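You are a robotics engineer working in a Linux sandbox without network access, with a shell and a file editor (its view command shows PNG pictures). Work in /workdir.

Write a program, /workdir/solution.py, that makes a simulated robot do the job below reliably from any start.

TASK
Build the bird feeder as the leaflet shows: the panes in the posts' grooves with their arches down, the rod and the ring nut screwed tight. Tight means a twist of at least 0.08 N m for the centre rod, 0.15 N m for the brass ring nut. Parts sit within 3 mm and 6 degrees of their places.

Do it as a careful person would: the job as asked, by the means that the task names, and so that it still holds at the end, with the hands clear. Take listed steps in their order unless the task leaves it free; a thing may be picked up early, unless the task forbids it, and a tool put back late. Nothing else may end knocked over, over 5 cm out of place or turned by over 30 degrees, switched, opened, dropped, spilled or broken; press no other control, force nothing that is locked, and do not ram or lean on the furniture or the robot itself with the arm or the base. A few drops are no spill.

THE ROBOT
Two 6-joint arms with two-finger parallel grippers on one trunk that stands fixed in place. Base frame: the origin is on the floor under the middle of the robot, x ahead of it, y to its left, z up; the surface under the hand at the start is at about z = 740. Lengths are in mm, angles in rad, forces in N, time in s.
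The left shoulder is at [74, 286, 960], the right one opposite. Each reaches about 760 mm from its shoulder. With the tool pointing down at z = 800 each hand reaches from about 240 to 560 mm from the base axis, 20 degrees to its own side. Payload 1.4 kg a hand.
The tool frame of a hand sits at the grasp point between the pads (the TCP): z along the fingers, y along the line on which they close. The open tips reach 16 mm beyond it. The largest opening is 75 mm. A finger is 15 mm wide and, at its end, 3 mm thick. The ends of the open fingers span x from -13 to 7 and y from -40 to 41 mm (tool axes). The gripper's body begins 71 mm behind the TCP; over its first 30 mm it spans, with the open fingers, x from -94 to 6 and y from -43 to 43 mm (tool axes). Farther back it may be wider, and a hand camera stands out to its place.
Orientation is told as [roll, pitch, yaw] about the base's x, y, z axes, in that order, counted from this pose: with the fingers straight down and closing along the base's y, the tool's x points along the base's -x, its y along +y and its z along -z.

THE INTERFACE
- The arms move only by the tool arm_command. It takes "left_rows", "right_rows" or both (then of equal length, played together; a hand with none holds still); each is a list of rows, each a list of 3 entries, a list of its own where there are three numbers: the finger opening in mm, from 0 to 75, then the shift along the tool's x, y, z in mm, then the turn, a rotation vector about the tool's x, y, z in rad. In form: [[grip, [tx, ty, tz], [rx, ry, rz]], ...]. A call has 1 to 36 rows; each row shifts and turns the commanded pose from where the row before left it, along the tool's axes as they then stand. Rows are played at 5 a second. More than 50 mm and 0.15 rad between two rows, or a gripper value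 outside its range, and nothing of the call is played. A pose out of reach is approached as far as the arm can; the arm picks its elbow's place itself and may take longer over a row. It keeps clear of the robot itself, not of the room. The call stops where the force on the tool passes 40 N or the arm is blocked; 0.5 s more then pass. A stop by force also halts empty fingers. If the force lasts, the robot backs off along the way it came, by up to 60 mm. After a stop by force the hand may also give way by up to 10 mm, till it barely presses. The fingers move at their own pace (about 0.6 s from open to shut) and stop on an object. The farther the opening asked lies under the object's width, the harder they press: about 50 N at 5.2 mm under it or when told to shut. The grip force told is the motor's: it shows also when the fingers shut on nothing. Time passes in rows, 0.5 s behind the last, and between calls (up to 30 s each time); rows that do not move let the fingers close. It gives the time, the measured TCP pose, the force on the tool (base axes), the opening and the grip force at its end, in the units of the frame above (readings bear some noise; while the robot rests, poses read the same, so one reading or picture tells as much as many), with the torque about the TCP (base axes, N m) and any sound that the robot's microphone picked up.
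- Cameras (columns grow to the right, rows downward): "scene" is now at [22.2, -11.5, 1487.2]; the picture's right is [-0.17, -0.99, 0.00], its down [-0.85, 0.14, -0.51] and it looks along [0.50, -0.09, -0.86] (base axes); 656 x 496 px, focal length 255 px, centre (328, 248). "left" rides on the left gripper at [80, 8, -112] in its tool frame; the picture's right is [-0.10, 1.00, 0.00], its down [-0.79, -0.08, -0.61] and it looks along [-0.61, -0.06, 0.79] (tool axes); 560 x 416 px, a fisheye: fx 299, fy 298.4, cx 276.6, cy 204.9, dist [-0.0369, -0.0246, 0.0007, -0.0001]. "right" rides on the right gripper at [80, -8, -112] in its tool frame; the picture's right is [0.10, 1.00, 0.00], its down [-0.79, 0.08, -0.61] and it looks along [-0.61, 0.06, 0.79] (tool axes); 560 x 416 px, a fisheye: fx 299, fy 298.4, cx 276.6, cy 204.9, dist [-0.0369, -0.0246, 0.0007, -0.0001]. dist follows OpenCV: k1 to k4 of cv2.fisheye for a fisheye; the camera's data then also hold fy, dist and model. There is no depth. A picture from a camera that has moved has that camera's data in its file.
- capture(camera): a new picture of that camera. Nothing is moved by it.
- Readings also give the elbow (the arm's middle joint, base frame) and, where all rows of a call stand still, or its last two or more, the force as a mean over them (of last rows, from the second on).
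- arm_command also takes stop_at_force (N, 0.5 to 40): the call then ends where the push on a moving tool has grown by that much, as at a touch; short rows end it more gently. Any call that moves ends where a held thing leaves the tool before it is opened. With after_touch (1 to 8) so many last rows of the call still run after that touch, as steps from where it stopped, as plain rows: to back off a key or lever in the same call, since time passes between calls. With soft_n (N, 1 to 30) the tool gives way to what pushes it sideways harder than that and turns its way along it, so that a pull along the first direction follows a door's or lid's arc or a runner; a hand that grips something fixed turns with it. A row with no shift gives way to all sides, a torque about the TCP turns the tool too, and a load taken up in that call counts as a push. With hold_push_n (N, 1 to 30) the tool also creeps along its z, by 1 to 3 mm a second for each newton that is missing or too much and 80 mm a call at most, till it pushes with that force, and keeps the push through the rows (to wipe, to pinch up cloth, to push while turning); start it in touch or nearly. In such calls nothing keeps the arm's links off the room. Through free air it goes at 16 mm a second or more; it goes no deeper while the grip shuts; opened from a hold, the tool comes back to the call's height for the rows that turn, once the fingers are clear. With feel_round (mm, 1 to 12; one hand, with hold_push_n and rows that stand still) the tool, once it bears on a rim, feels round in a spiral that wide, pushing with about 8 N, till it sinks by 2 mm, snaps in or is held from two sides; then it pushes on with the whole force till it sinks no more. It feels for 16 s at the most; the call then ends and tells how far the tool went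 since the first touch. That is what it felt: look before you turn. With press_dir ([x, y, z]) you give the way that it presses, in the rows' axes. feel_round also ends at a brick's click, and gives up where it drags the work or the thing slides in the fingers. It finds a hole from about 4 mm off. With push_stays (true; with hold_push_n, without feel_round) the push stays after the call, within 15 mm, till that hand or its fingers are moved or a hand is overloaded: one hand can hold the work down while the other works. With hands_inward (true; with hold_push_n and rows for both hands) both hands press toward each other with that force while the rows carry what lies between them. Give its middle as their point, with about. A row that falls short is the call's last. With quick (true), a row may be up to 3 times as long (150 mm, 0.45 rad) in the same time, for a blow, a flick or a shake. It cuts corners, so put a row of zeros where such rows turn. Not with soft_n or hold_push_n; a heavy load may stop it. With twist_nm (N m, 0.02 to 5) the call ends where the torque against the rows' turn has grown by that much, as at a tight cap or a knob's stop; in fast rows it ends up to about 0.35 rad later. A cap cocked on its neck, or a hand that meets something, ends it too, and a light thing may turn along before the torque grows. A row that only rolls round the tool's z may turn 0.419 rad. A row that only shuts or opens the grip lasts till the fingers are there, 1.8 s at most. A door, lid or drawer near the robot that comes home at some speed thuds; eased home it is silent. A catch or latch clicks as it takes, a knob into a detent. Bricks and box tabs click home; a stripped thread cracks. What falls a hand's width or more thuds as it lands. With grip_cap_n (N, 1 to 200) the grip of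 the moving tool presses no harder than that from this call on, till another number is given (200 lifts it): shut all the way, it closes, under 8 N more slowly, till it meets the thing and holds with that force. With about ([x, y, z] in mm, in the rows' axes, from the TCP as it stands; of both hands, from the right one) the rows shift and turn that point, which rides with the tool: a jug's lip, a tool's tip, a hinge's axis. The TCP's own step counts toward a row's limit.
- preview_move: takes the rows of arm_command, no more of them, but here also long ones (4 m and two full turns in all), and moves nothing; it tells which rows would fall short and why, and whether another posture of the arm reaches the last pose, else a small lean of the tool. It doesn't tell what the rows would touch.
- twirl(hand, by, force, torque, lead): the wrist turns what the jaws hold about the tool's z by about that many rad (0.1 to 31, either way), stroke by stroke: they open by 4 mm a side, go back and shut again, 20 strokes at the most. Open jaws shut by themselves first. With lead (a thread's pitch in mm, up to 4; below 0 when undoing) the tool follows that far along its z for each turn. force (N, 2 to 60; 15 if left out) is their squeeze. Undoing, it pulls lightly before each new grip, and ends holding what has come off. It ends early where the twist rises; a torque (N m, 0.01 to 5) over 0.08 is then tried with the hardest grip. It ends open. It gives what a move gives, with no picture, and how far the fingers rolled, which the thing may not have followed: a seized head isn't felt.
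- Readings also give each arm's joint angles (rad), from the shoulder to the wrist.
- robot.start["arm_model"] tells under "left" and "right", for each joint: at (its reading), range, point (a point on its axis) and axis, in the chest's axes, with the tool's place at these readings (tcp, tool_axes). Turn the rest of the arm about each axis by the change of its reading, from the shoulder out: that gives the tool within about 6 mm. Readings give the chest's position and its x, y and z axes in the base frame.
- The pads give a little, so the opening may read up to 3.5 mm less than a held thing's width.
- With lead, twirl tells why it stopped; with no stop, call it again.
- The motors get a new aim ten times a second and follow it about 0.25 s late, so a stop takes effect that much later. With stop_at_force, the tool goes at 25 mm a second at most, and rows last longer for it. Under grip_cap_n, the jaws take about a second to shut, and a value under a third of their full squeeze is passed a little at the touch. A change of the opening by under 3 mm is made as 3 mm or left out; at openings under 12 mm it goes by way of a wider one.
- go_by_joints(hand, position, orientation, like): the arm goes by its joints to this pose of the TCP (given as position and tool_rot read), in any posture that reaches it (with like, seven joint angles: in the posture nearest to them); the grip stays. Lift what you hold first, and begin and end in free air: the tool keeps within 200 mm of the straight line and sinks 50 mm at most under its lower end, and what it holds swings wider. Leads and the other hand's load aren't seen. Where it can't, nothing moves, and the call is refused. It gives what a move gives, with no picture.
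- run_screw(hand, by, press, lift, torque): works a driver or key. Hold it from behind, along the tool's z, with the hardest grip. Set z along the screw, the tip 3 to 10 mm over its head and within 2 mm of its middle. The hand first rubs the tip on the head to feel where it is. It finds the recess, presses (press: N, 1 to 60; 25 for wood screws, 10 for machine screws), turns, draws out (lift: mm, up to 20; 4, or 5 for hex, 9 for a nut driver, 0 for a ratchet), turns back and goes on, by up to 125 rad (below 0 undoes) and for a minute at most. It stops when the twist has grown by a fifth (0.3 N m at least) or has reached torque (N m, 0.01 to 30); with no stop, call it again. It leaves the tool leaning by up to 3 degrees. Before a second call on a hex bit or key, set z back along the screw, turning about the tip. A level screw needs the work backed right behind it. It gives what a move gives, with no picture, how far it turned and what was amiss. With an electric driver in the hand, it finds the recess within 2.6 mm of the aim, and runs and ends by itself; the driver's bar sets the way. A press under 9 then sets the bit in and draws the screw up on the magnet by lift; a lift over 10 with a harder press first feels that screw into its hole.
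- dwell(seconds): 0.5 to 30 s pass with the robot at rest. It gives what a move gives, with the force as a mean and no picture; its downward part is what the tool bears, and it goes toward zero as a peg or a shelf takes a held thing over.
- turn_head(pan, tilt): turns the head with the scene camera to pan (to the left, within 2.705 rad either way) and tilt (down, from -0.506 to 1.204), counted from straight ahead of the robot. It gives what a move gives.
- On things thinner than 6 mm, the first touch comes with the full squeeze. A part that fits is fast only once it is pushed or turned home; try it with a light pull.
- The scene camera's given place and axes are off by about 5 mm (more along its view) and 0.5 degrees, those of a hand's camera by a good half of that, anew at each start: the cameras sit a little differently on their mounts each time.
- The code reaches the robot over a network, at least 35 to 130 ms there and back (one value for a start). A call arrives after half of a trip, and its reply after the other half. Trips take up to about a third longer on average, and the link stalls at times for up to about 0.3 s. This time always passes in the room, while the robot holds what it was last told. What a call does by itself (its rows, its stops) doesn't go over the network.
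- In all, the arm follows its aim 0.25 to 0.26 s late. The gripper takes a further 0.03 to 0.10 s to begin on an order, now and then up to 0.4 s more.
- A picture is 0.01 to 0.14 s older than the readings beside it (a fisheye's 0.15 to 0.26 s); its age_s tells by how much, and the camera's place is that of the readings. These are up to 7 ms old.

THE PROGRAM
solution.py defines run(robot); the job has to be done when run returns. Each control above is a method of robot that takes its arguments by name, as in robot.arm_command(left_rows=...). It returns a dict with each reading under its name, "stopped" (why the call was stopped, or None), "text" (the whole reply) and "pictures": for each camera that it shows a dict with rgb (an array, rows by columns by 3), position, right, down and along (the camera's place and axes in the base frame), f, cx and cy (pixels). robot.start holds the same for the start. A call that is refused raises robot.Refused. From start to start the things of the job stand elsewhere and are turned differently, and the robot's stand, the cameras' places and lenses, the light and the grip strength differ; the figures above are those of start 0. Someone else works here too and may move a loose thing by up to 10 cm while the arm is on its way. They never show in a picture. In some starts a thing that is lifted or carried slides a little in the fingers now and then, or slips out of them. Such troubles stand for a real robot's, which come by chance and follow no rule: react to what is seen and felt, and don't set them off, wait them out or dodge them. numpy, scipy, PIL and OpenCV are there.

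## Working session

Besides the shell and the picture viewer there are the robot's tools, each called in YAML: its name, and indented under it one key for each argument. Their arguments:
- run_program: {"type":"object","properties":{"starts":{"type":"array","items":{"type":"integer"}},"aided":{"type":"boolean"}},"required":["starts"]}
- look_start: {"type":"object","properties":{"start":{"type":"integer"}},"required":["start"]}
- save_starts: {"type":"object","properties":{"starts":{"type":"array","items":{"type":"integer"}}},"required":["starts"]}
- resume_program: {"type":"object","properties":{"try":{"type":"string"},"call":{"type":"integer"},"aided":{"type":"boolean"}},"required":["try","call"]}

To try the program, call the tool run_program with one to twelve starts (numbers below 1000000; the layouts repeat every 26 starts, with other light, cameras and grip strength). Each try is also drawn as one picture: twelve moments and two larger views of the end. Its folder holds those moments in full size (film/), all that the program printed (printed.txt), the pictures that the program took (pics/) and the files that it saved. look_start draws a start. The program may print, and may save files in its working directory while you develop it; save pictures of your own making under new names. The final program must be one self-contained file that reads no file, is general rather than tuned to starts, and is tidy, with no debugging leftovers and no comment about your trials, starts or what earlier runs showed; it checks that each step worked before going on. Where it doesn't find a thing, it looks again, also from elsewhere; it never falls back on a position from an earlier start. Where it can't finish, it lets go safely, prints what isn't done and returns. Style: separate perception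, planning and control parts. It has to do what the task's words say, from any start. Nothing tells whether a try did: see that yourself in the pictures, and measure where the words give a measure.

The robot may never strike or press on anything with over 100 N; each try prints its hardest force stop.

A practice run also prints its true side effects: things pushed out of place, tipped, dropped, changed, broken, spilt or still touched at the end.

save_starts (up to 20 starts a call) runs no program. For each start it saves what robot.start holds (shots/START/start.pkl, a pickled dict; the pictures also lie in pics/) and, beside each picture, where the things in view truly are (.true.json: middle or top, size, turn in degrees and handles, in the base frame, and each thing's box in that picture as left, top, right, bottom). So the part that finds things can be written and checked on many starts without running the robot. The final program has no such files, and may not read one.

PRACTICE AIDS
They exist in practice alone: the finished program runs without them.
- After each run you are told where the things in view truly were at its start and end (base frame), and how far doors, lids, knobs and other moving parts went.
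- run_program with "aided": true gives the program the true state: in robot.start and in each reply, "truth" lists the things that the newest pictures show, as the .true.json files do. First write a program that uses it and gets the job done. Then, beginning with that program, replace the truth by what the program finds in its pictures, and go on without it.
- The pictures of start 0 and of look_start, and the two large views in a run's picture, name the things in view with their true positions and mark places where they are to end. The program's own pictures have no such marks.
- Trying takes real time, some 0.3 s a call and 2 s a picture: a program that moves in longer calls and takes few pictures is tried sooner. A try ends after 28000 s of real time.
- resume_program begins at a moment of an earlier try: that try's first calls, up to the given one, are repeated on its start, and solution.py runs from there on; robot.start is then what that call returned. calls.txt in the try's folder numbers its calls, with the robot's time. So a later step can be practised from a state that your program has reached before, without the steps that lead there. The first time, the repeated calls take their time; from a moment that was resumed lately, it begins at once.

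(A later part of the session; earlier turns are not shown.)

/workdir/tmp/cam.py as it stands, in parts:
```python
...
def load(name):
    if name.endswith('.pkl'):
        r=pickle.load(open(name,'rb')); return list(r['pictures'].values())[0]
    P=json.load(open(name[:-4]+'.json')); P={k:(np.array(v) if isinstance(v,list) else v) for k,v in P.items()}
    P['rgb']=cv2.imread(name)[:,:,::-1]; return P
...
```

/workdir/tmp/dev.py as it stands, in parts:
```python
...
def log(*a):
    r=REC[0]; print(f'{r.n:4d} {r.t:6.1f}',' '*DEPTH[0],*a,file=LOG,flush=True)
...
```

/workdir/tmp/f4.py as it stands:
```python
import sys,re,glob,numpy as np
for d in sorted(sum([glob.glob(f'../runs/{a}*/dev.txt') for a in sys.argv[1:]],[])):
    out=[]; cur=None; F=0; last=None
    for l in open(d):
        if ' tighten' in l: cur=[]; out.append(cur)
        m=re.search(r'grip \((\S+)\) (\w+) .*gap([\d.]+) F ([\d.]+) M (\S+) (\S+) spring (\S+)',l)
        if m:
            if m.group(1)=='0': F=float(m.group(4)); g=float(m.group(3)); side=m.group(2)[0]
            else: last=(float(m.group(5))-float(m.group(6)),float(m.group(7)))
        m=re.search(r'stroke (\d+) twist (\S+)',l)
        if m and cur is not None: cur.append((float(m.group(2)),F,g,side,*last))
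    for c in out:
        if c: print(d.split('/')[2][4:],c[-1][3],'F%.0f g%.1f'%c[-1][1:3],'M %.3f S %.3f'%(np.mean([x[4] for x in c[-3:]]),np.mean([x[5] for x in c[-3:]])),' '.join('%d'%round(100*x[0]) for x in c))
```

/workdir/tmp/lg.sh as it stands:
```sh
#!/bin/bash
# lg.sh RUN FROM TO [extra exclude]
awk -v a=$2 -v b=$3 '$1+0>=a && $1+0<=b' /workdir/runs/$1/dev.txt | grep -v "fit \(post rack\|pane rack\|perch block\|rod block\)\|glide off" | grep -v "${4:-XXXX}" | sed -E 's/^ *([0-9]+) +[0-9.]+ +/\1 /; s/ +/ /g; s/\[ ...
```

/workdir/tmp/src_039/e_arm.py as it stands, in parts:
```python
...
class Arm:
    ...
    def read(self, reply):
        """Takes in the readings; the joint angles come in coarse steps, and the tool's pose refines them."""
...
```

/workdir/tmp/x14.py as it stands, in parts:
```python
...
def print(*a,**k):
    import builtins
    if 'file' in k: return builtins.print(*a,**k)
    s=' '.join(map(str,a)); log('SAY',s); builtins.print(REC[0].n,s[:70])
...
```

```bash
cd /workdir/tmp; export OMP_NUM_THREADS=1; python3 f4.py 040 | cut -c1-330; grep -n "SAY" ../runs/040_start126/dev.txt | cut -c1-140; cut -d' ' -f3 kr1.txt | sort | uniq -c; grep -v " OK " kr1.txt | cut -c1-700
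```

```text
start105 l F56 g12.8 M 0.107 S 0.140 2 3 1 -1 2 4 4 6 0 2 12 8 16
start105 l F56 g24.8 M 0.183 S 0.157 2 4 2 2 4 1 5 1 1 0 3 20 28
start107 l F57 g12.8 M 0.120 S 0.117 1 1 3 0 3 0 0 3 8 2 8 12 16
start107 l F57 g25.0 M 0.447 S 0.443 4 3 -1 1 -1 4 3 2 1 4 8 1 2 5 1 2 -1 2 2 -1 3 0 1 1 4 2 4 -1 3 1 3 -1 1 2 0 3 1 6 2 2 3 0 0 6 4 5 4 5 25 26 30 39 37 39 38 40 37 42 37 36 38 37 47 15 41 57 32 46 35 41 41 46 46 40 47 46 44 44 47 42 44
start110 r F54 g12.7 M 0.143 S 0.097 7 2 0 2 6 2 1 3 2 3 2 22 13
start110 r F54 g25.4 M 0.030 S 0.043 2 7 2 6 3 2
start110 r F54 g25.0 M 0.157 S 0.197 0 2 0 0 -2 0 13 40
start112 l F57 g12.5 M 0.077 S 0.103 2 3 2 4 3 2 1 4 4 -2 12 17
start112 l F57 g25.0 M 0.263 S 0.240 3 -1 1 3 0 3 2 3 2 6 2 3 2 1 4 2 3 1 3 3 5 2 24 49
start113 l F52 g12.5 M 0.137 S 0.117 3 1 -1 2 -2 0 6 -2 2 0 9 3 8 13 17
start113 l F51 g24.8 M 0.173 S 0.210 3 4 2 4 0 1 3 2 3 3 9 27 22
start114 r F57 g12.5 M 0.103 S 0.173 4 -3 2 1 3 4 0 -2 2 1 7 1 4 18 19
start114 r F57 g24.8 M 0.343 S 0.360 3 1 0 3 6 2 3 2 3 0 3 2 -2 0 0 1 -3 0 2 4 0 2 0 -1 -2 2 1 -1 1 1 2 1 9 20 22 33 40 36 33 38 35 36 36 37 34 27 37 39 37 34 36 39 37 29 34 36 26 34 30 35 34 31 36 29 39 29 31 37 42 30 36 35 38 30 42 34
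start116 l F54 g12.9 M 0.150 S 0.133 5 2 3 6 1 2 2 4 0 4 22 16
start116 l F54 g25.0 M 0.240 S 0.220 1 2 2 0 -2 1 1 3 1 0 4 6 10 2 0 21 47
start117 r F59 g12.8 M 0.163 S 0.107 5 0 4 0 0 4 4 7 2 2 11 4 17 19
start117 r F59 g24.8 M 0.437 S 0.443 4 4 5 5 2 4 3 4 2 7 -1 1 0 3 4 4 2 2 -1 2 2 5 2 5 2 2 2 -1 4 0 4 1 2 0 4 -1 4 9 23 27 35 46 43 43
start118 l F54 g12.8 M 0.160 S 0.103 1 1 2 2 2 -1 0 4 -1 6 13 12 16
start118 l F54 g25.0 M 0.217 S 0.267 2 2 0 1 0 3 0 8 2 3 6 29 39
start124 l F60 g12.6 M 0.113 S 0.187 2 6 0 5 6 2 6 2 6 0 5 15 11 18
start124 l F60 g24.8 M 0.167 S 0.203 3 4 4 2 0 1 4 3 2 1 7 47
start126 r F56 g12.8 M 0.083 S 0.100 -2 1 6 3 4 1 -3 4 -1 -3 6 24
start126 r F56 g25.1 M 0.090 S 0.040 9 2 2 3 5 3 1 2 3 6 3 0 2 -2 2 1 7 8 7 2 5 3 12
start128 l F50 g12.7 M 0.187 S 0.087 1 2 1 4 -1 5 2 3 7 0 9 5 11 8 7 5 18 18
start128 l F50 g25.1 M 0.173 S 0.193 -3 -2 1 4 4 4 4 0 5 2 3 2 3 2 0 2 2 2 6 2 0 4 2 3 4 2 3 3 1 5 23 27
271: 185  411.4  SAY Trying again: the right arm stopped: out of reach
2232:1050 1947.9  SAY Trying again: the fingers shut to 47 mm on the nut
2243:1057 1956.5  SAY Trying again: the fingers shut to 47 mm on the nut
2385:1108 2067.6  SAY Trying again: the nut doesn't come onto its line
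2409:1116 2083.9  SAY Trying again: the right arm stopped: out of reach
2483:1138 2142.0    SAY A perch has been knocked out of its place.
2517:1148 2161.6    SAY A perch has been knocked out of its place.
2572:1165 2206.2    SAY A perch has been knocked out of its place.
2613:1180 2247.3    SAY A perch has been knocked out of its place.
2652:1191 2273.7    SAY A cup has been knocked out of its place.
2683:1199 2292.4    SAY A cup has been knocked out of its place.
2713:1235 2361.6  SAY Trying again: no cup is to be found
2741:1250 2393.0  SAY Trying again: the nut isn't where it was
2772:1266 2428.4  SAY Trying again: the perch isn't where it was
2814:1282 2465.4  SAY Trying again: the perch isn't where it was
2849:1308 2518.3  SAY Trying again: the cup isn't where it was
2898:1324 2553.0  SAY Trying again: the perch isn't where it was
2963:1338 2591.4  SAY <run_path>.Trouble: the perch isn't where it was ['2 x cup']
2965:1339 2599.4  SAY calls 1339 sim 2599 wait 8458 cpu 211
      1 245:
bash: line 245: setsid: command not found
```

View /workdir/runs/040_start126/film.png

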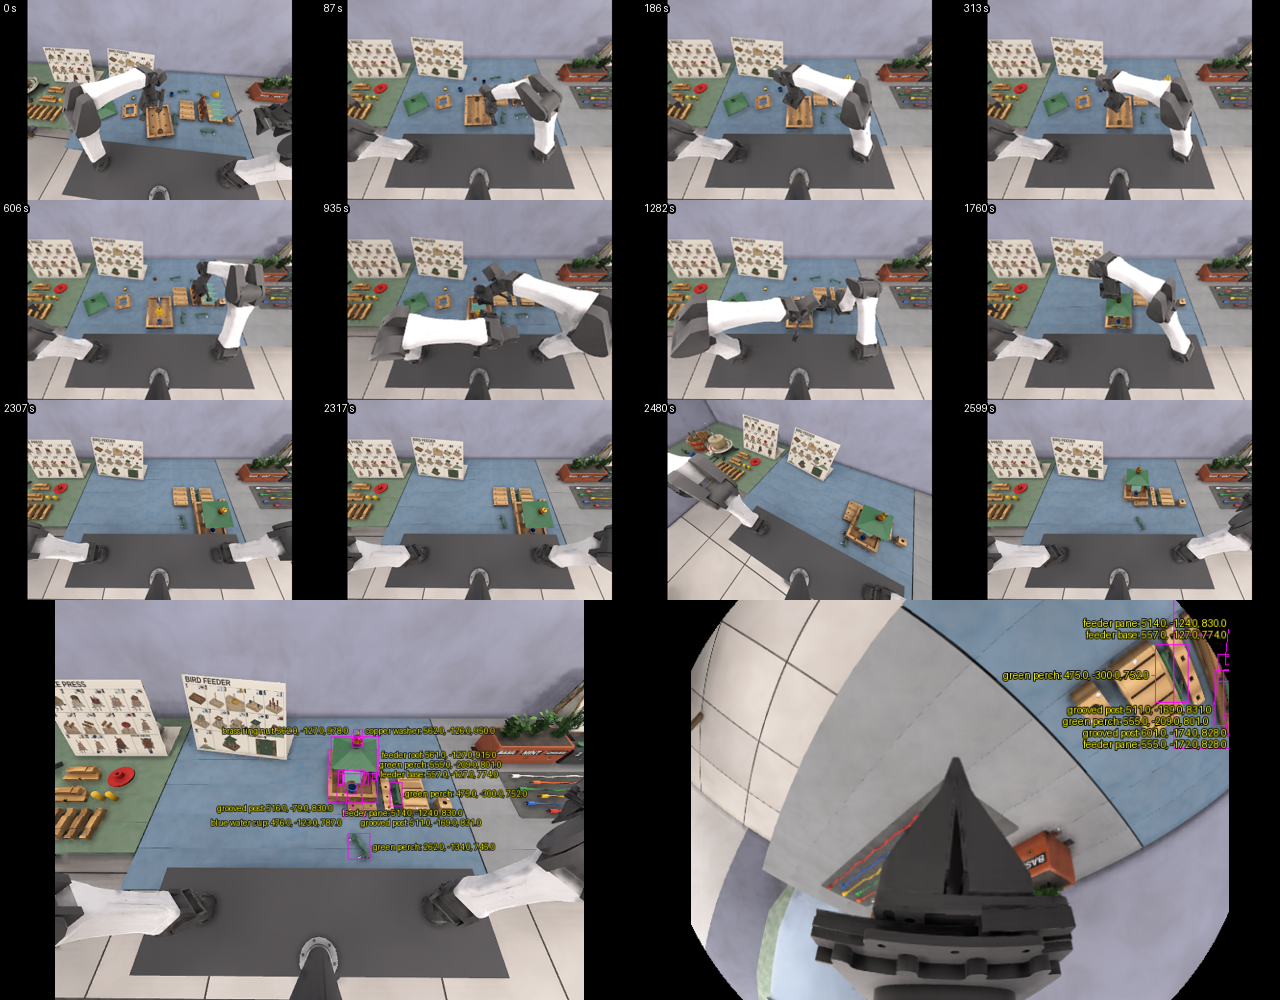

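```bash
cd /workdir/tmp; export OMP_NUM_THREADS=1; (nohup python3 kr.py 26 156 1 > kr1.txt 2>&1 &); ./lg.sh 040_start126 880 1128 "fit \(base\|roof\|frame\)\|grip (47" | awk '!/grip \(0,200.00\) right tcp.*gap2[45]/' | head -150
```

```text
880 LIKELY nut 5 shots share 0.52 merit 120 lead 57 [563 283 754] [-0.04 -1 0.04]
880 take left[-0 -9 4]z[0 0.81 0.59] nut
880 close_on left[-0 -9 4]z[0 0.81 0.59] nut
882 fit nut L n57 sh0.83/0.86 su5 d[1.5 0.3 1.6][37 -33 -12]
885 grip (0,200.00) left tcp[545 287.2 758.9] gap25.1 F 56.2 M -0.01 0.0 spring 0.01
888 fit nut L n42 sh0.73/0.78 su2 d[0.1 -0.2 1.1][43 7 -2]
888 fit nut L n42 sh0.73/0.78 su2 d[0.1 -0.2 1.1][43 7 -2]
888 hand_over left [0.97 0.69 1.78 -0.42 1.51 -1.32] right[-3 0 38]z[0.56 0 -0.83]
889 close_on right[-3 0 38]z[0.56 0 -0.83] nut
891 fit nut R n40 sh0.65/0.76 su6 d[-0.3 0.8 -0.8][-15 -4 -16]
894 grip (0,200.00) right tcp[394.8 -216.1 904.8] gap4.4 F 56.3 M 0.01 -0.02 spring 0.0
894 let_go left 26.10
895 grip (34.10) left tcp[402.4 -181.3 906 ] gap34.1 F 0.1 M -0.05 0.04 spring -0.01
897 fit+ base R n112 sh0.69/0.62 su3 d[-1.5 0.5 1.1][1 3 2]
897 fit nut R n36 sh0.48/0.53 su2 d[1 -0.5 0.3][-17 -22 -16]
897 rival nut 7 [1.34 -0.48 -0.41 -0.03 0.02 -0.01]
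897 fit nut R n36 sh0.48/0.53 su2 d[1 -0.5 0.3][-17 -22 -16]
897 fit+ nut R n34 sh0.62/0.66 su2 d[7 -0.8 -2.5][-24 -152 -13]
897 approach
900 fit nut R n34 sh0.68/0.68 su3 d[-1.1 0.2 0.9][6 11 -8]
900 fit nut R n34 sh0.68/0.68 su3 d[-1.1 0.2 0.9][6 11 -8]
900 fit nut R n35 sh0.63/0.65 su1 d[-0.5 0.1 0.4][7 3 -12]
900 fit rod R n12 sh0.50/0.62 su0 d[-0.1 0.1 -0 ][-1 -1 0]
902 fit nut L n50 sh0.77/0.77 su3 d[1.4 -0.1 -1.1][8 17 -12]
902 fit nut L n50 sh0.77/0.77 su3 d[1.4 -0.1 -1.1][8 17 -12]
902 fit nut L n50 sh0.77/0.78 su1 d[0 -0.1 -0.1][7 -0 -9]
902 fit rod L n12 sh0.39/0.46 su1 d[-0.1 -0.2 -0.1][1 -0 0]
902 -> None h 40.3 err[-2.56 1.15][20 40 -28] bias[0 0 0]
902 descend 28.50
903 -> None h 26.4 err[1.05 0.65][2 6 -2] bias[-0.6 -0.4 0 ]
903 align 13.50 [0 0]
908 fit nut R n34 sh0.57/0.64 su0 d[0.1 -0.1 -0.1][-2 1 -3]
908 rival nut 5 [1.55 -0.05 -1.32 0 0 -0.01]
908 fit nut R n34 sh0.57/0.64 su0 d[0.1 -0.1 -0.1][-2 1 -3]
908 fit+ nut R n34 sh0.70/0.71 su1 d[-3.6 -0 1.2][-5 119 -1]
908 fit nut R n34 sh0.62/0.70 su0 d[0.1 -0 -0.1][-1 1 -3]
908 fit rod R n2 sh0.12/0.25 su0 d[-0 0 -0][-0 -0 0]
909 fit nut L n52 sh0.81/0.83 su1 d[0.3 -0.1 -0.1][4 2 -6]
909 fit nut L n52 sh0.81/0.83 su1 d[0.3 -0.1 -0.1][4 2 -6]
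909 fit nut L n52 sh0.79/0.81 su0 d[0 -0.1 -0 ][4 0 -5]
909 fit rod L n4 sh0.20/0.31 su0 d[0.1 0.1 0 ][-0 0 -0]
909 -> None h 13.3 err[0.49 -0.35][-1 -2 -7] bias[-0.1 0.3 1.6]
909 check_hold
909 SHOWN nut 0.79
909 probe 11.00
911 -> True h 6.7 err[0.73 -0.17][-4 -2 -2] bias[-0.1 0.3 1.6]
911 descend 6.00
911 -> None h 6.7 err[0.73 -0.17][-4 -2 -2] bias[-0.1 0.3 1.6]
911 start [0.4 -0.2 206.7]
914 let_go right 5.40 12.00
915 grip (17.40) right tcp[336.5 7.5 986.3] gap17.4 F 0.0 M -0.01 0.0 spring -0.01
916 tighten
916 READY parks right
920 fit nut R n47 sh0.47/0.47 su1 d[0.2 0.5 -0.2][-3 1 5]
922 grip (0) right tcp[343.7 -1.1 969.7] gap25.1 F 56.8 M -0.02 -0.02 spring -0.02
925 stroke 19 twist 0.092 base yaw -0.001 z 6.4
926 fit nut R n67 sh0.64/0.66 su8 d[-1.9 -0.6 0.9][-3 -2 6]
928 grip (0) right tcp[343.2 1.1 970.6] gap25.3 F 56.0 M -0.01 0.01 spring -0.02
931 stroke 16 twist 0.017 base yaw -0.002 z 6.7
932 fit nut R n46 sh0.58/0.57 su3 d[0.3 -0.6 0.5][3 0 12]
933 grip (0) right tcp[343 0.2 968.9] gap25.1 F 55.4 M -0.02 0.03 spring -0.01
936 stroke 15 twist 0.025 base yaw -0.002 z 6.7
937 fit nut R n60 sh0.58/0.57 su1 d[0.1 -0.3 0.6][2 1 -18]
939 grip (0) right tcp[343.2 1.7 969.4] gap25.3 F 56.1 M 0.0 0.01 spring -0.01
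942 stroke 15 twist 0.032 base yaw -0.002 z 6.8
943 fit nut R n62 sh0.54/0.55 su1 d[0.1 0.2 0.3][1 2 -7]
944 grip (0) right tcp[343.6 0.6 968.1] gap25.1 F 55.7 M 0.0 -0.02 spring -0.04
947 stroke 13 twist 0.048 base yaw -0.002 z 6.8
948 fit nut R n47 sh0.60/0.57 su1 d[-0.2 0.3 -0.1][-0 -1 26]
950 grip (0) right tcp[344 1.3 969.1] gap25.1 F 56.2 M -0.01 -0.03 spring -0.02
953 stroke 14 twist 0.028 base yaw -0.002 z 6.6
954 fit nut R n60 sh0.55/0.56 su1 d[0 0.3 0.1][-1 1 -8]
955 grip (0) right tcp[343.1 0.9 967.9] gap25.3 F 55.7 M -0.01 -0.01 spring -0.04
958 stroke 14 twist 0.009 base yaw -0.002 z 6.5
959 fit nut R n62 sh0.51/0.53 su0 d[-0.2 0.1 0.2][-1 -2 -16]
960 grip (0) right tcp[343.3 0.8 970.8] gap24.9 F 55.5 M -0.02 -0.05 spring -0.01
963 stroke 18 twist 0.024 base yaw -0.003 z 6.4
964 fit nut R n46 sh0.60/0.60 su1 d[-0.2 -0.1 -0 ][2 -0 -8]
965 grip (0) right tcp[343.8 0.6 968.4] gap25.1 F 56.3 M -0.02 0.03 spring -0.0
968 stroke 17 twist 0.034 base yaw -0.003 z 6.1
969 fit nut R n66 sh0.62/0.64 su1 d[-0.1 0 -0.5][1 -0 -10]
970 grip (0) right tcp[343.4 1 968.6] gap25.1 F 56.0 M 0.01 -0.05 spring -0.05
973 stroke 17 twist 0.065 base yaw -0.003 z 5.6
974 fit nut R n48 sh0.50/0.51 su1 d[0.2 0 0.6][-0 1 15]
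975 grip (0) right tcp[343.7 0.9 967.7] gap25.1 F 56.2 M 0.01 -0.01 spring -0.03
978 stroke 15 twist 0.032 base yaw -0.003 z 5.7
979 fit nut R n56 sh0.55/0.55 su1 d[-0 0.2 0.3][-1 -0 16]
980 grip (0) right tcp[342 1.3 969.1] gap24.9 F 55.6 M 0.0 0.01 spring -0.05
983 stroke 14 twist 0.005 base yaw -0.003 z 5.6
984 fit nut R n67 sh0.60/0.62 su0 d[-0.2 0 -0 ][-0 -1 12]
985 grip (0) right tcp[343 0.9 969.2] gap25.3 F 56.2 M 0.01 -0.04 spring -0.09
988 stroke 14 twist 0.015 base yaw -0.003 z 5.4
989 fit nut R n45 sh0.53/0.57 su0 d[-0.2 -0 -0 ][1 -1 30]
991 grip (0) right tcp[342.4 1.3 968.4] gap25.1 F 55.9 M 0.0 -0.01 spring -0.05
994 stroke 15 twist -0.02 base yaw -0.003 z 5.2
995 fit nut R n58 sh0.53/0.55 su1 d[-0.1 -0.2 0.3][2 0 9]
996 grip (0) right tcp[342.8 1.5 967.7] gap24.9 F 55.8 M 0.01 0.01 spring -0.03
999 stroke 19 twist 0.024 base yaw -0.003 z 5.1
1000 fit nut R n57 sh0.32/0.33 su1 d[0 -0.1 -0.2][0 0 -152]
1001 grip (0) right tcp[343.3 3 970.2] gap24.9 F 55.9 M 0.01 -0.02 spring -0.08
1004 stroke 18 twist 0.011 base yaw -0.003 z 4.9
1005 fit nut R n53 sh0.37/0.42 su5 d[-0.7 0.8 -0.1][-2 -2 -129]
1007 grip (0) right tcp[344.8 4.7 967.8] gap24.6 F 56.5 M 0.02 0.01 spring -0.01
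1010 stroke 17 twist 0.069 base yaw -0.003 z 4.6
1011 fit nut R n61 sh0.25/0.25 su5 d[-0.8 -0.5 -0.3][1 -2 -327]
1012 grip (0) right tcp[343.5 4.5 967.8] gap25.3 F 56.2 M -0.03 0.0 spring -0.05
1015 stroke 16 twist 0.076 base yaw -0.003 z 4.4
1016 fit nut R n46 sh0.35/0.38 su3 d[0.4 -0.5 0.5][1 1 -68]
1017 grip (0) right tcp[343.6 4.9 967.5] gap25.1 F 55.6 M 0.04 -0.01 spring -0.12
1020 stroke 15 twist 0.067 base yaw -0.003 z 4.2
1021 fit nut R n60 sh0.33/0.33 su9 d[1.1 -0.9 -0.2][3 3 -125]
1023 grip (0) right tcp[344.2 4.4 965.2] gap24.9 F 55.9 M 0.01 -0.05 spring -0.03
1026 stroke 15 twist 0.018 base yaw -0.003 z 4.0
1027 fit nut R n60 sh0.32/0.33 su14 d[1.4 1 -0.4][-3 4 -313]
1029 grip (0) right tcp[344.3 4.4 966.9] gap24.9 F 55.7 M 0.01 -0.02 spring -0.03
1032 stroke 15 twist 0.052 base yaw -0.003 z 3.8
1033 fit nut R n47 sh0.43/0.43 su16 d[0 2.3 -0.1][-3 0 -327]
1034 grip (0) right tcp[344.1 4.6 967.9] gap24.6 F 56.0 M -0.01 -0.03 spring -0.05
1037 stroke 20 twist 0.03 base yaw -0.003 z 3.6
1038 fit nut R n61 sh0.18/0.17 su2 d[0.5 0 -1 ][-0 0 333]
1041 grip (0) right tcp[349.7 11.8 967.8] gap25.1 F 56.0 M -0.06 -0.11 spring -0.07
1044 stroke 19 twist 0.115 base yaw -0.003 z 3.3
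1045 fit nut R n46 sh0.12/0.12 su1 d[0 0.3 -0.4][-1 0 148]
1048 grip (0) right tcp[353.3 10.8 968.9] gap4.2 F 55.8 M -0.05 -0.15 spring -0.17
1048 let_go right 25 22.00
1050 TROUBLE the fingers shut to 47 mm on the nut
1050 SAY Trying again: the fingers shut to 47 mm on the nut
1050 advance
1050 install (nut)
1050 tighten
1052 fit nut R n45 sh0.20/0.19 su14 d[-0.9 -3.4 0.1][0 -0 0]
1055 grip (0) right tcp[344.9 14.3 974.6] gap4.8 F 55.7 M 0.04 -0.13 spring -0.18
1055 let_go right 25 22.00
1057 TROUBLE the fingers shut to 47 mm on the nut
1057 SAY Trying again: the fingers shut to 47 mm on the nut
1057 advance
1057 find nut
1059 track_down nut
1061 fit+ base L n103 sh0.23/0.21 su5 d[-3.6 6.5 -0.2][1 1 -36]
1061 fit+ base L n102 sh0.75/0.64 su20 d[-9.3 20.9 3.7][20 5 -153]
1063 fit+ base L n42 sh0.71/0.70 su16 d[-7.7 17.5 9.5][-1 68 -119]
1063 LIKELY nut 2 shots share 0.49 merit 44 lead 9 [338 23 959] [-0.14 0.03 0.99]
1069 LIKELY nut 5 shots share 0.55 merit 100 lead 197 [335 22 963] [-0.14 0.04 0.99]
1069 install (nut)
1069 bring nut ([0 0 200])
1069 track_down nut
1071 fit+ base L n93 sh0.31/0.28 su7 d[4 10.4 -0.2][1 -1 -13]
1071 fit+ base L n93 sh0.63/0.56 su19 d[-2.5 21.8 -1.9][-19 -33 -145]
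1073 fit+ base L n43 sh0.78/0.70 su23 d[-8.9 18.2 1 ][28 16 -172]
1073 LIKELY nut 2 shots share 0.56 merit 55 lead 19 [335 22 963] [0.17 -0.06 0.98]
```

```bash
cd /workdir/tmp; export OMP_NUM_THREADS=1; cat dv.py; cat rd.py; python3 dv.py 040_start126 920 964 995 1000 1005 1011 1033 1038 1045
```

```text
import sys,cv2,numpy as np,glob,os
run=sys.argv[1]; ims=[]
have=sorted(int(os.path.basename(f)[:4]) for f in glob.glob(f'/workdir/runs/{run}/dv/[0-9]*.jpg'))
for n in sys.argv[2:]:
    n=min(have,key=lambda k:abs(k-int(n)-.1))
    im=cv2.imread(f'/workdir/runs/{run}/dv/{n:04d}.jpg')
    im=np.ascontiguousarray(im[::-1,::-1]) if im.shape[1]==840 else cv2.resize(im,(840,624))
    cv2.putText(im,str(n),(5,20),0,.7,(255,255,255),2); ims.append(im)
while len(ims)%2 and len(ims)>1: ims.append(ims[0]*0)
im=np.vstack([np.hstack(ims[i:i+2]) for i in range(0,len(ims),2)])
if len(ims)>2: im=cv2.resize(im,None,fx=.75,fy=.75,interpolation=cv2.INTER_AREA)
cv2.imwrite('/workdir/tmp/o.png',im)
import sys
from lib import *
L=load(sys.argv[1]); side=sys.argv[2]
for i in range(int(sys.argv[3]),int(sys.argv[4])+1):
    n,a,r=L[i][:3]
    if side+'_position' in r: print(i,len(a.get(side+'_rows',[])),np.round(r[side+'_position'],1),np.round(r[side+'_tool_rot'],3),'F',np.round(r[side+'_force']),'gap',r[side+'_finger_gap'],'cmd',np.round(np.sum([x[1] for x in a.get(side+'_rows',[[0,[0,0,0]]])],0),1),(r.get('stopped') or '')[:20])
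```

View /workdir/tmp/o.png

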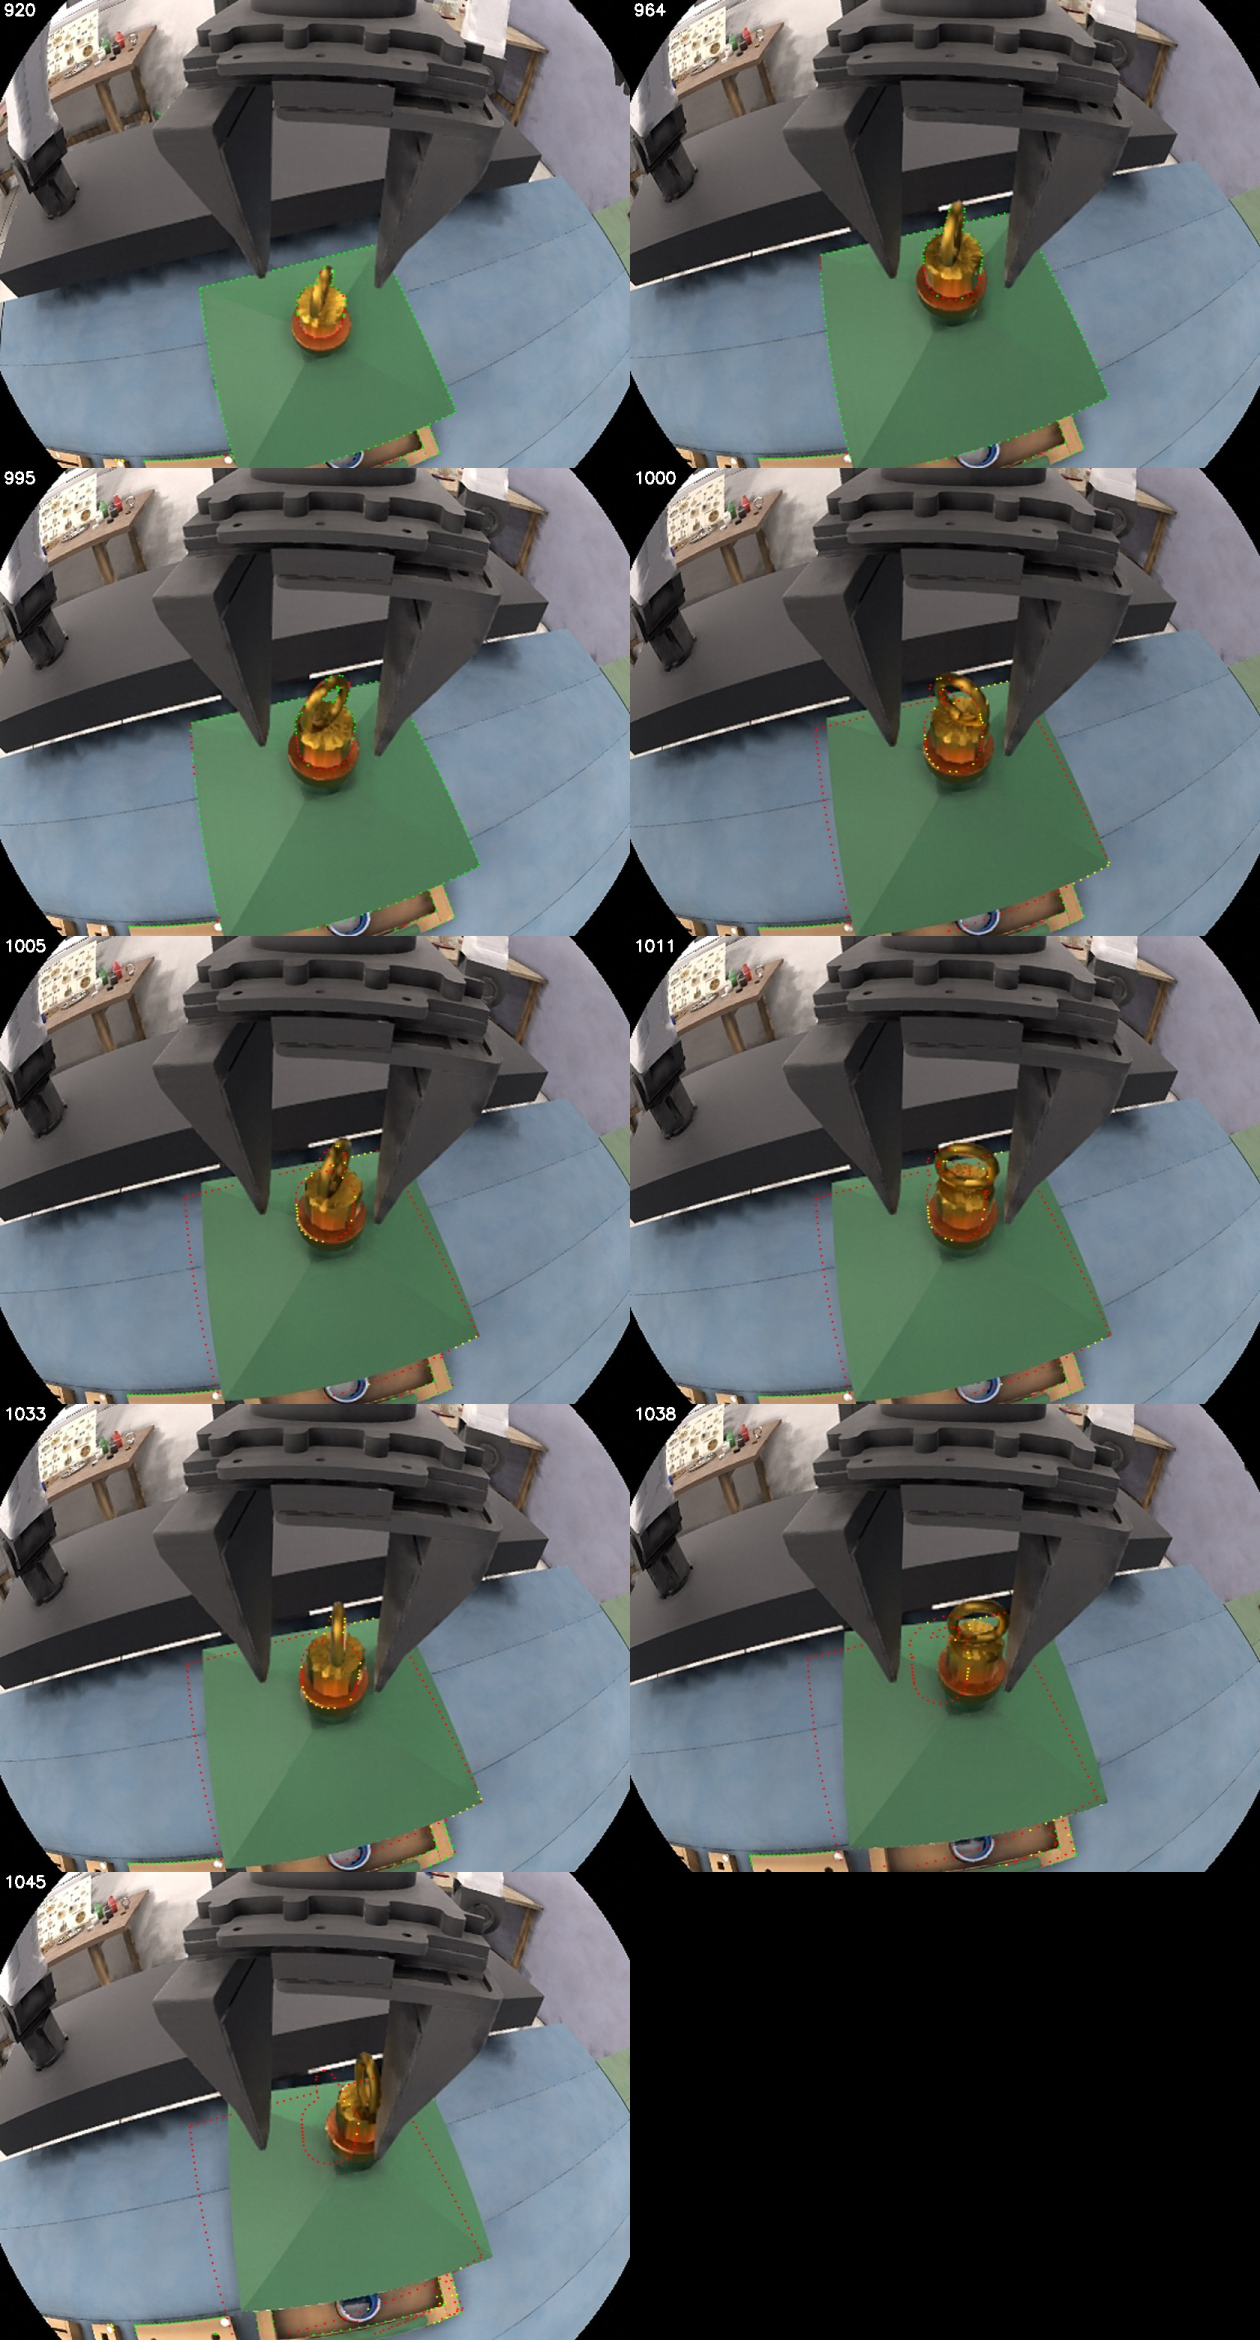

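```bash
cd /workdir/tmp; export OMP_NUM_THREADS=1; cat > g4.py <<'E'
from cp import *
import glob,re
# bend at the ends of the nut's strokes, in past runs
for run in sorted(glob.glob('/workdir/runs/040_start*'))+sorted(glob.glob('/workdir/runs/038_start*')):
    run=run.split('/')[-1]; T=open(f'/workdir/runs/{run}/dev.txt').read().split('\n')
    k=[i for i,l in enumerate(T) if 'bring nut' in l]
    if not k: continue
    S=[(int(l.split()[0]),int(l.split()[3])) for l in T[k[0]:] if ' stroke ' in l]
    side=[l for l in T[k[0]:] if 'grip (0)' in l][0].split()[4]
    L=[]
    with open(f'/workdir/runs/{run}/log.pkl','rb') as f:
        while True:
            try: x=pickle.load(f); x[2].pop('pictures',None); L.append(x)
            except EOFError: break
    b=lambda i: L[i][2][side+'_joint angles'][3]-0.24
    print(run,side,' '.join('%d:%.2f/%.2f'%(n,b(c-3),b(c-2)) for c,n in S[:9]))
    if run=='040_start126':
        for c,n in S: print('  ',c,n,'%.2f %.2f %.2f'%(b(c-3),b(c-2),b(c)),np.round(L[c-3][2][side+'_position'],1),np.round(L[c-2][2][side+'_position'],1),np.round(L[c-1][2][side+'_position'],1),np.round(L[c][2][side+'_position'],1),len(L[c-2][1][side+'_rows']),np.round(L[c-2][2][side+'_force']))
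E
python3 g4.py
```

```text
040_start105 left 44:1.32/1.36 43:1.33/1.35 42:1.33/1.34 41:1.34/1.32 40:1.35/1.31 39:1.34/1.29 38:1.35/1.28 44:1.35/1.38 43:1.35/1.37
040_start107 left 13:0.76/1.03 12:0.73/1.01 11:0.74/0.99 10:0.74/0.97 10:0.74/0.98 10:0.74/0.98 10:0.75/0.99 13:0.76/1.05 12:0.76/1.02
040_start110 right 24:1.12/0.65 25:1.12/0.66 25:1.13/0.65 23:1.13/0.66 40:1.12/0.80 39:1.12/0.77 44:1.03/1.03 43:1.02/1.00 42:1.03/0.98
040_start112 left 21:1.10/0.66 20:1.10/0.67 19:1.09/0.68 17:1.09/0.72 16:1.10/0.75 16:1.10/0.74 16:1.09/0.75 21:1.10/0.66 20:1.10/0.67
040_start113 left 44:0.98/1.10 43:0.98/1.08 42:0.98/1.05 41:0.98/1.03 40:0.98/1.01 39:0.98/0.99 38:0.99/0.96 44:0.99/1.11 43:0.99/1.08
040_start114 right 17:0.73/1.10 16:0.71/1.08 15:0.72/1.06 14:0.70/1.05 13:0.72/1.02 13:0.72/1.02 13:0.72/1.03 17:0.72/1.10 16:0.73/1.09
040_start116 left 20:1.07/0.67 19:1.07/0.68 21:1.06/0.68 18:1.06/0.69 17:1.07/0.71 16:1.07/0.73 17:1.07/0.73 21:1.07/0.66 43:1.07/0.98
040_start117 right 15:0.69/1.05 14:0.70/1.03 13:0.70/1.01 12:0.69/0.98 12:0.70/0.99 12:0.70/0.98 12:0.70/0.99 15:0.71/1.06 14:0.70/1.04
040_start118 left 44:1.27/1.24 43:1.27/1.22 42:1.27/1.21 41:1.27/1.18 40:1.28/1.17 39:1.28/1.16 38:1.28/1.14 44:1.28/1.25 43:1.29/1.24
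040_start124 left 44:1.31/1.34 43:1.31/1.32 42:1.31/1.31 41:1.31/1.30 40:1.31/1.27 39:1.31/1.26 38:1.32/1.24 44:1.32/1.35 43:1.31/1.33
040_start126 right 19:1.02/0.61 16:0.99/0.65 15:1.01/0.66 15:1.00/0.67 13:1.01/0.72 14:1.01/0.69 14:1.02/0.71 18:1.00/0.63 17:1.00/0.65
   925 19 1.02 0.61 1.01 [341.9  11.  977.1] [339.3  14.6 976.2] [338.2  15.7 975.4] [341.7  12.6 975.2] 14 [-12. -11.   0.]
   931 16 0.99 0.65 1.02 [341.5  13.7 978.5] [337.4  11.5 975.7] [341.   14.6 973.5] [340.7  11.7 975.7] 12 [-10. -11.  -0.]
   936 15 1.01 0.66 1.00 [341.4  13.  976.9] [337.8  10.8 973.7] [338.   11.1 973.8] [342.4  12.3 975.5] 12 [-4. -4.  1.]
   942 15 1.00 0.67 1.00 [341.4  14.3 977.2] [337.7  10.6 974.5] [337.6  10.7 974.5] [341.6  12.8 975.7] 12 [ 0. -1. -0.]
   947 13 1.01 0.72 1.02 [342.1  13.1 975.8] [338.3  10.7 973.4] [338.2  10.8 973.5] [342.2  10.  976.5] 11 [-3. -2. -0.]
   953 14 1.01 0.69 1.01 [342.1  14.  976.8] [337.8  10.  974.3] [338.8  10.6 973.1] [340.6  11.8 976.4] 11 [-2. -2. -0.]
   958 14 1.02 0.71 1.01 [341.6  13.5 975.7] [338.3  10.6 973. ] [338.4  11.  973.4] [341.5  13.1 976.1] 11 [-3. -4. -1.]
   963 18 1.00 0.63 1.00 [341.9  13.5 978.5] [337.1  12.6 976.5] [338.   13.2 977. ] [341.8  13.2 976. ] 14 [ -9. -10.  -0.]
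   968 17 1.00 0.65 1.01 [342.3  13.1 976. ] [336.9  10.4 973.3] [337.2  10.7 973.3] [341.5  12.7 976.1] 13 [-3. -3. -1.]
   973 17 1.01 0.64 1.02 [342.   13.4 975.9] [336.8  10.5 973. ] [338.   11.9 971.7] [340.7  11.7 975.2] 13 [-10. -12.  -1.]
   978 15 1.02 0.68 1.01 [342.   13.5 975.5] [337.8  10.9 973. ] [338.4  12.2 972.2] [340.1  12.6 975.9] 12 [-2. -3.  0.]
   983 14 1.02 0.71 1.00 [340.4  14.1 977.1] [337.5  11.2 974.6] [337.8  11.6 973.8] [340.9  12.7 976.5] 11 [-1.  0. -0.]
   988 14 1.01 0.71 1.01 [341.3  13.6 976.9] [337.7  10.9 974.3] [338.   11.4 973.5] [340.5  14.3 974.4] 11 [-3. -4.  0.]
   994 15 1.01 0.69 1.02 [340.8  14.  976.1] [338.   11.1 973.7] [338.2  11.2 973.1] [340.9  12.6 975.7] 12 [-0. -2. -0.]
   999 19 1.02 0.62 1.01 [341.4  14.2 975.6] [336.   14.2 973.8] [336.9  14.4 974.1] [340.5  13.4 976.3] 14 [-9. -8. -1.]
   1004 18 1.01 0.63 1.02 [341.5  15.8 978.2] [334.2  13.7 974.9] [339.   15.9 973.3] [339.5  14.3 976.5] 13 [-9. -7.  0.]
   1010 17 1.01 0.65 1.01 [343.1  17.6 975.9] [334.1  11.4 973.2] [334.3  12.1 973.6] [339.5  13.5 975.5] 13 [-4. -3.  1.]
   1015 16 1.02 0.66 1.03 [341.7  17.4 975.9] [335.1  13.  973.7] [336.2  11.6 973.1] [339.5  12.2 975.1] 12 [4. 6. 3.]
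   1020 15 1.03 0.70 1.02 [341.9  17.6 975.7] [335.3  12.5 972.7] [335.5  12.5 972. ] [338.6  13.4 975.9] 12 [-2. -2. -0.]
   1026 15 1.02 0.68 1.01 [342.4  17.3 973.4] [335.2  12.3 971.4] [336.4  12.5 971.5] [340.   12.5 977.3] 12 [-3. -2.  0.]
   1032 15 1.02 0.67 1.02 [342.4  17.2 975. ] [335.4  12.2 973. ] [337.1  11.7 971.7] [340.   12.8 975.2] 12 [1. 3. 1.]
   1037 20 1.02 0.60 1.02 [342.4  17.3 976. ] [332.8  21.5 973.3] [331.2  24.3 973.5] [344.1  17.3 976.3] 16 [-9. -6. -0.]
   1044 19 1.02 0.63 1.03 [347.5  24.6 976.4] [330.9  15.8 971.8] [335.4  12.5 971.8] [344.4   8.7 975.9] 14 [-11. -11.  -1.]
040_start128 left 18:1.08/0.68 16:1.08/0.73 15:1.08/0.76 14:1.08/0.77 13:1.09/0.80 13:1.08/0.79 14:1.09/0.77 17:1.09/0.69 17:1.07/0.71
038_start21 left 44:1.28/1.21 43:1.27/1.18 42:1.28/1.18 41:1.28/1.16 40:1.27/1.15 39:1.28/1.12 38:1.28/1.11 44:1.28/1.22 43:1.29/1.20
038_start22 right 44:0.97/1.14 43:0.96/1.12 42:0.96/1.12 41:0.97/1.10 40:0.98/1.08 39:0.97/1.06 38:0.98/1.04 44:0.98/1.16 43:0.99/1.15
038_start23 right 44:1.02/1.03 43:1.03/1.01 42:1.03/0.98 41:1.03/0.96 40:1.03/0.94 39:1.02/0.92 38:1.03/0.89 44:1.04/1.04 43:1.04/1.01
038_start24 left 23:1.12/0.68 21:1.12/0.68 20:1.12/0.71 20:1.12/0.70 19:1.13/0.72 19:1.13/0.74 18:1.13/0.75 24:1.13/0.67 23:1.14/0.68
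038_start25 left 44:1.07/1.16 43:1.07/1.14 42:1.07/1.12 41:1.08/1.11 40:1.07/1.08 39:1.08/1.07 38:1.09/1.05 44:1.09/1.18 43:1.08/1.16
038_start53 left 44:1.43/1.35 43:1.43/1.34 42:1.43/1.33 41:1.44/1.31 40:1.44/1.30 39:1.44/1.29 38:1.44/1.27 44:1.44/1.37 43:1.45/1.36
038_start56 right 17:1.08/0.72 16:1.07/0.74 15:1.09/0.77 14:1.08/0.80 13:1.09/0.82 13:1.09/0.82 13:1.09/0.80 17:1.09/0.72 16:1.09/0.74
038_start57 left 18:1.14/0.76 17:1.13/0.79 16:1.13/0.80 15:1.13/0.82 14:1.13/0.84 15:1.13/0.84 15:1.14/0.83 19:1.15/0.74 18:1.14/0.77
038_start60 left 44:1.06/0.98 43:1.07/0.96 42:1.07/0.94 41:1.06/0.92 40:1.07/0.90 39:1.08/0.87 38:1.07/0.86 44:1.08/0.99 43:1.08/0.98
038_start61 left 44:1.13/0.95 43:1.13/0.93 42:1.13/0.92 41:1.14/0.89 40:1.14/0.88 39:1.14/0.84 38:1.14/0.82 44:1.14/0.96 43:1.14/0.95
```

```bash
cd /workdir; sed -n '/^class Kind/,/^BASE = /p' src/c_things.py; sed -n '/^ROD = /,/^CONE = /p;/^NUT = /,$p' src/c_things.py; cat tmp/kr1.txt | cut -c1-200
```

```text
class Kind:
    """What is known of a sort of thing beforehand: its shape, how it may lie, and how it may be gripped.

    folds tells in how many steps round its z it looks the same (0: in any). A rest is a pose in which it stays on the
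    table, and the turn after which that looks the same; the first is the usual one. The twins are the turns, end over
    end and in so many rolls round its z, after which its outline is much the same.
    """

    def __init__(self, name, shape, folds, squeeze=200.0, rests=(UPRIGHT,), rolls=1):
        self.name, self.shape, self.folds, self.squeeze = name, shape, folds, squeeze
        self.spins = self.seat_spins = spins(folds or 24)
        self.twins = turned_by(spins(rolls)[:, None], np.outer((0, PI), X), shape.middle).reshape(-1, 4, 4)
        self.rests = [(self.resting(turn(X * tip)), 2 * PI if tip else folds and 2 * PI / folds) for tip in rests]
        self.stances = np.array([t @ twin for t in [pose()] + [rest for rest, _ in self.rests] for twin in self.twins])
        self.widths = self.costs = self.shallow = self.presses = np.zeros(0)
        self.grasps, self.thread = np.zeros((0, 4, 4)), None

    def fits(self, catches, play, span=0.0, mate=None, entry=0.0, fall=0.0):
        """How it goes in: straight down from the height entry, onto things of the kind mate, till the height fall.

        It may catch at the heights in catches, unless its points at span from its axis are within play (x, y).
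        It is lined up at the height hover, where it is still free to move.
        """
        self.catches, self.play, self.span, self.mate = catches, vec(*play), span, mate
        self.entry, self.fall = max(entry, *catches), fall
        self.hover = self.entry if mate is not None and mate.thread else catches[0]

    def screws(self, lead_in, thread):
        """Its thread takes hold once it has gone on by lead_in."""
        self.thread, self.seat_spins = thread, spins(24)
        self.fall = self.entry - lead_in

    def apart(self, a, b):
        """How far its middle lies apart in two poses, and how far it is turned, its symmetry aside."""
        angles = [norm(offset(a, b @ spin)[3:]) for spin in self.spins] if self.folds else [angle_between(a[:3, 2], b[:3, 2])]
        return norm(carry(a - b, self.shape.middle)), min(angles)

    def settled(self, t):
        """A pose turned round the middle into the nearest of the stances that it may have on a level face."""
        ups = self.stances[:, 2, :3]
        return turned_by(t, rotvec(rotation_onto(ups[(ups @ t[2, :3]).argmax()], t[2, :3])), self.shape.middle)

    def resting(self, t):
        return shift(0, 0, -carry(t, self.shape.corners)[:, 2].min()) @ t

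    def pinch(self, point, closing, way, width, depth, tilts, cost=0.0):
        """Adds grasps: the pads close on a point that lies so deep beyond the TCP.

        The way in is tilted round the closing line, and the fingertips never reach farther than without a tilt.
        At the depth SKIMMING their foremost part is set over the point, and then goes on till it meets what that lies on.
        """
        way = np.asarray(way, float)
        for tilt in tilts:
            along = rot(np.multiply(closing, tilt)) @ way
            tool = pose(point, np.c_[cross(closing, along), closing, along]) @ shift(3 - 0.4 * depth, 0, -depth)
            tips = carry(tool, FINGERTIP) - point
            excess = max((tips @ way).max() - (FINGERTIP[0][2] - depth), 0) * way
            if depth == SKIMMING:
                excess += cross(way, cross(np.average(tips, 0, np.exp(tips @ way / 1.5)), way))
            self.grasps = np.concatenate([self.grasps, [pose(-excess) @ tool]])
            self.widths, self.costs = np.r_[self.widths, width], np.r_[self.costs, cost + 0.3 * min(abs(tilt), 1)]
            self.shallow = np.r_[self.shallow, max(depth - 11.5, 0)]
            self.presses = np.r_[self.presses, 4.5 * (depth == SKIMMING)]


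def fan(most, pitch=0.2):
    return np.arange(-most, most + 1e-6, pitch)


BASE = Kind("base", base_shape(), 2)
ROD = Kind("rod", rod_shape(), 0, rests=[LYING])
ROD.fits([BASE_STUD], (0.6, 0.6))
ROD.screws(5.0, Thread(from_above(148), 14, 0.08))
for height, extra in ((146, 0), (115, 0.1), (80, 0.2), (40, 0.6)):
    ROD.pinch((0, 0, height), X, -Z, 14, 2 if height > 100 else 12, fan(1.6), extra)
ROD.costs += 1.5 * np.arccos(-ROD.grasps[:, 2, 2])

CONE = Kind("cone", cone_shape(), 0, rests=[UPRIGHT, 2.03])
NUT = Kind("nut", nut_shape(), 2, rests=[LYING, UPRIGHT])
NUT.fits([TIP - RIDGE - WASHER_HEIGHT], (0.5, 0.5), mate=ROD)
NUT.screws(5.0, Thread(from_above(22.5), 25, 0.15))
NUT.pinch((0, 0, 9), Y, -Z, 25, 10, fan(2.4))
NUT.pinch((0, 0, 33), Y, -Z, 4.4, 4, fan(1.6))
for roll in (-0.35, 0, 0.35):
    NUT.pinch((0, 0, 9), rot(Z * roll) @ X, -Z, 25, 10, fan(2.4), abs(roll))
    NUT.pinch((0, 0, 9), rot(Z * roll) @ X, rot(Z * roll) @ Y, 25, 12.5, fan(1.0), 0.5 + abs(roll))
for side in SIDES:
    NUT.pinch((0, 0, 22), side * Z, Y, 44, 13, fan(1.0), 1.5)

PERCH_BLOCK = Kind("perch block", holder_shape(85, 55, 17, itertools.product(43 * (np.arange(4) - 1.5), (-35, 35)),
                                               3.9, 0.6), 2)
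POST_RACK = Kind("post rack", holder_shape(85.5, 17, 16), 2)
PANE_RACK = Kind("pane rack", holder_shape(75, 48, 28), 2)
ROD_BLOCK = Kind("rod block", holder_shape(22, 22, 43, [(0, 0)], 8.6), 4)

# What each holder holds, how deep, and where.
STOCK = {POST_RACK: (POST, TENON, [flat(46 * i - 69, 0, 16, PI / 2) for i in range(4)]),
         PANE_RACK: (PANE, 24.0, [flat(40 * i - 60, 0, 4, PI / 2) for i in range(4)]),
         ROD_BLOCK: (ROD, 39.0, [shift(0, 0, 4)])}
PERCH_SLOTS = [flat(43 * (i - 1.5), 0, 17, PI / 2) for i in range(4)]

# The parts' places on the base, in the leaflet's order.
QUARTERS = [turn(Z * i * PI / 2) for i in range(4)]
SEATS = {ROD: [shift(0, 0, FLOOR)],
         CONE: [shift(0, 0, FLOOR)],
         CUP: [shift(k * 82, 0, FLOOR - RECESS) for k in SIDES],
         POST: [quarter @ shift(-POST_AT, -POST_AT, FLOOR) for quarter in QUARTERS],
         PANE: [quarter @ shift(0, POST_AT, FLOOR) for quarter in QUARTERS],
         FRAME: [shift(0, 0, FLOOR + POST_LENGTH)],
         PERCH: [quarter @ shift(0, 113 if i % 2 else 83, RIM) for i, quarter in enumerate(QUARTERS)],
         ROOF: [shift(0, 0, EAVE)],
         WASHER: [shift(0, 0, RIDGE)],
         NUT: [shift(0, 0, RIDGE + WASHER_HEIGHT)]}
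26 0 OK   framLv percLv cupLv drag site[340.  29.  92.] rodR coneR cupL cupL postR postR postR postR paneR paneR paneR paneR framL percR>(blind) percR> percL percR> roofL washL nutL> | sim 1167 cpu 52
```

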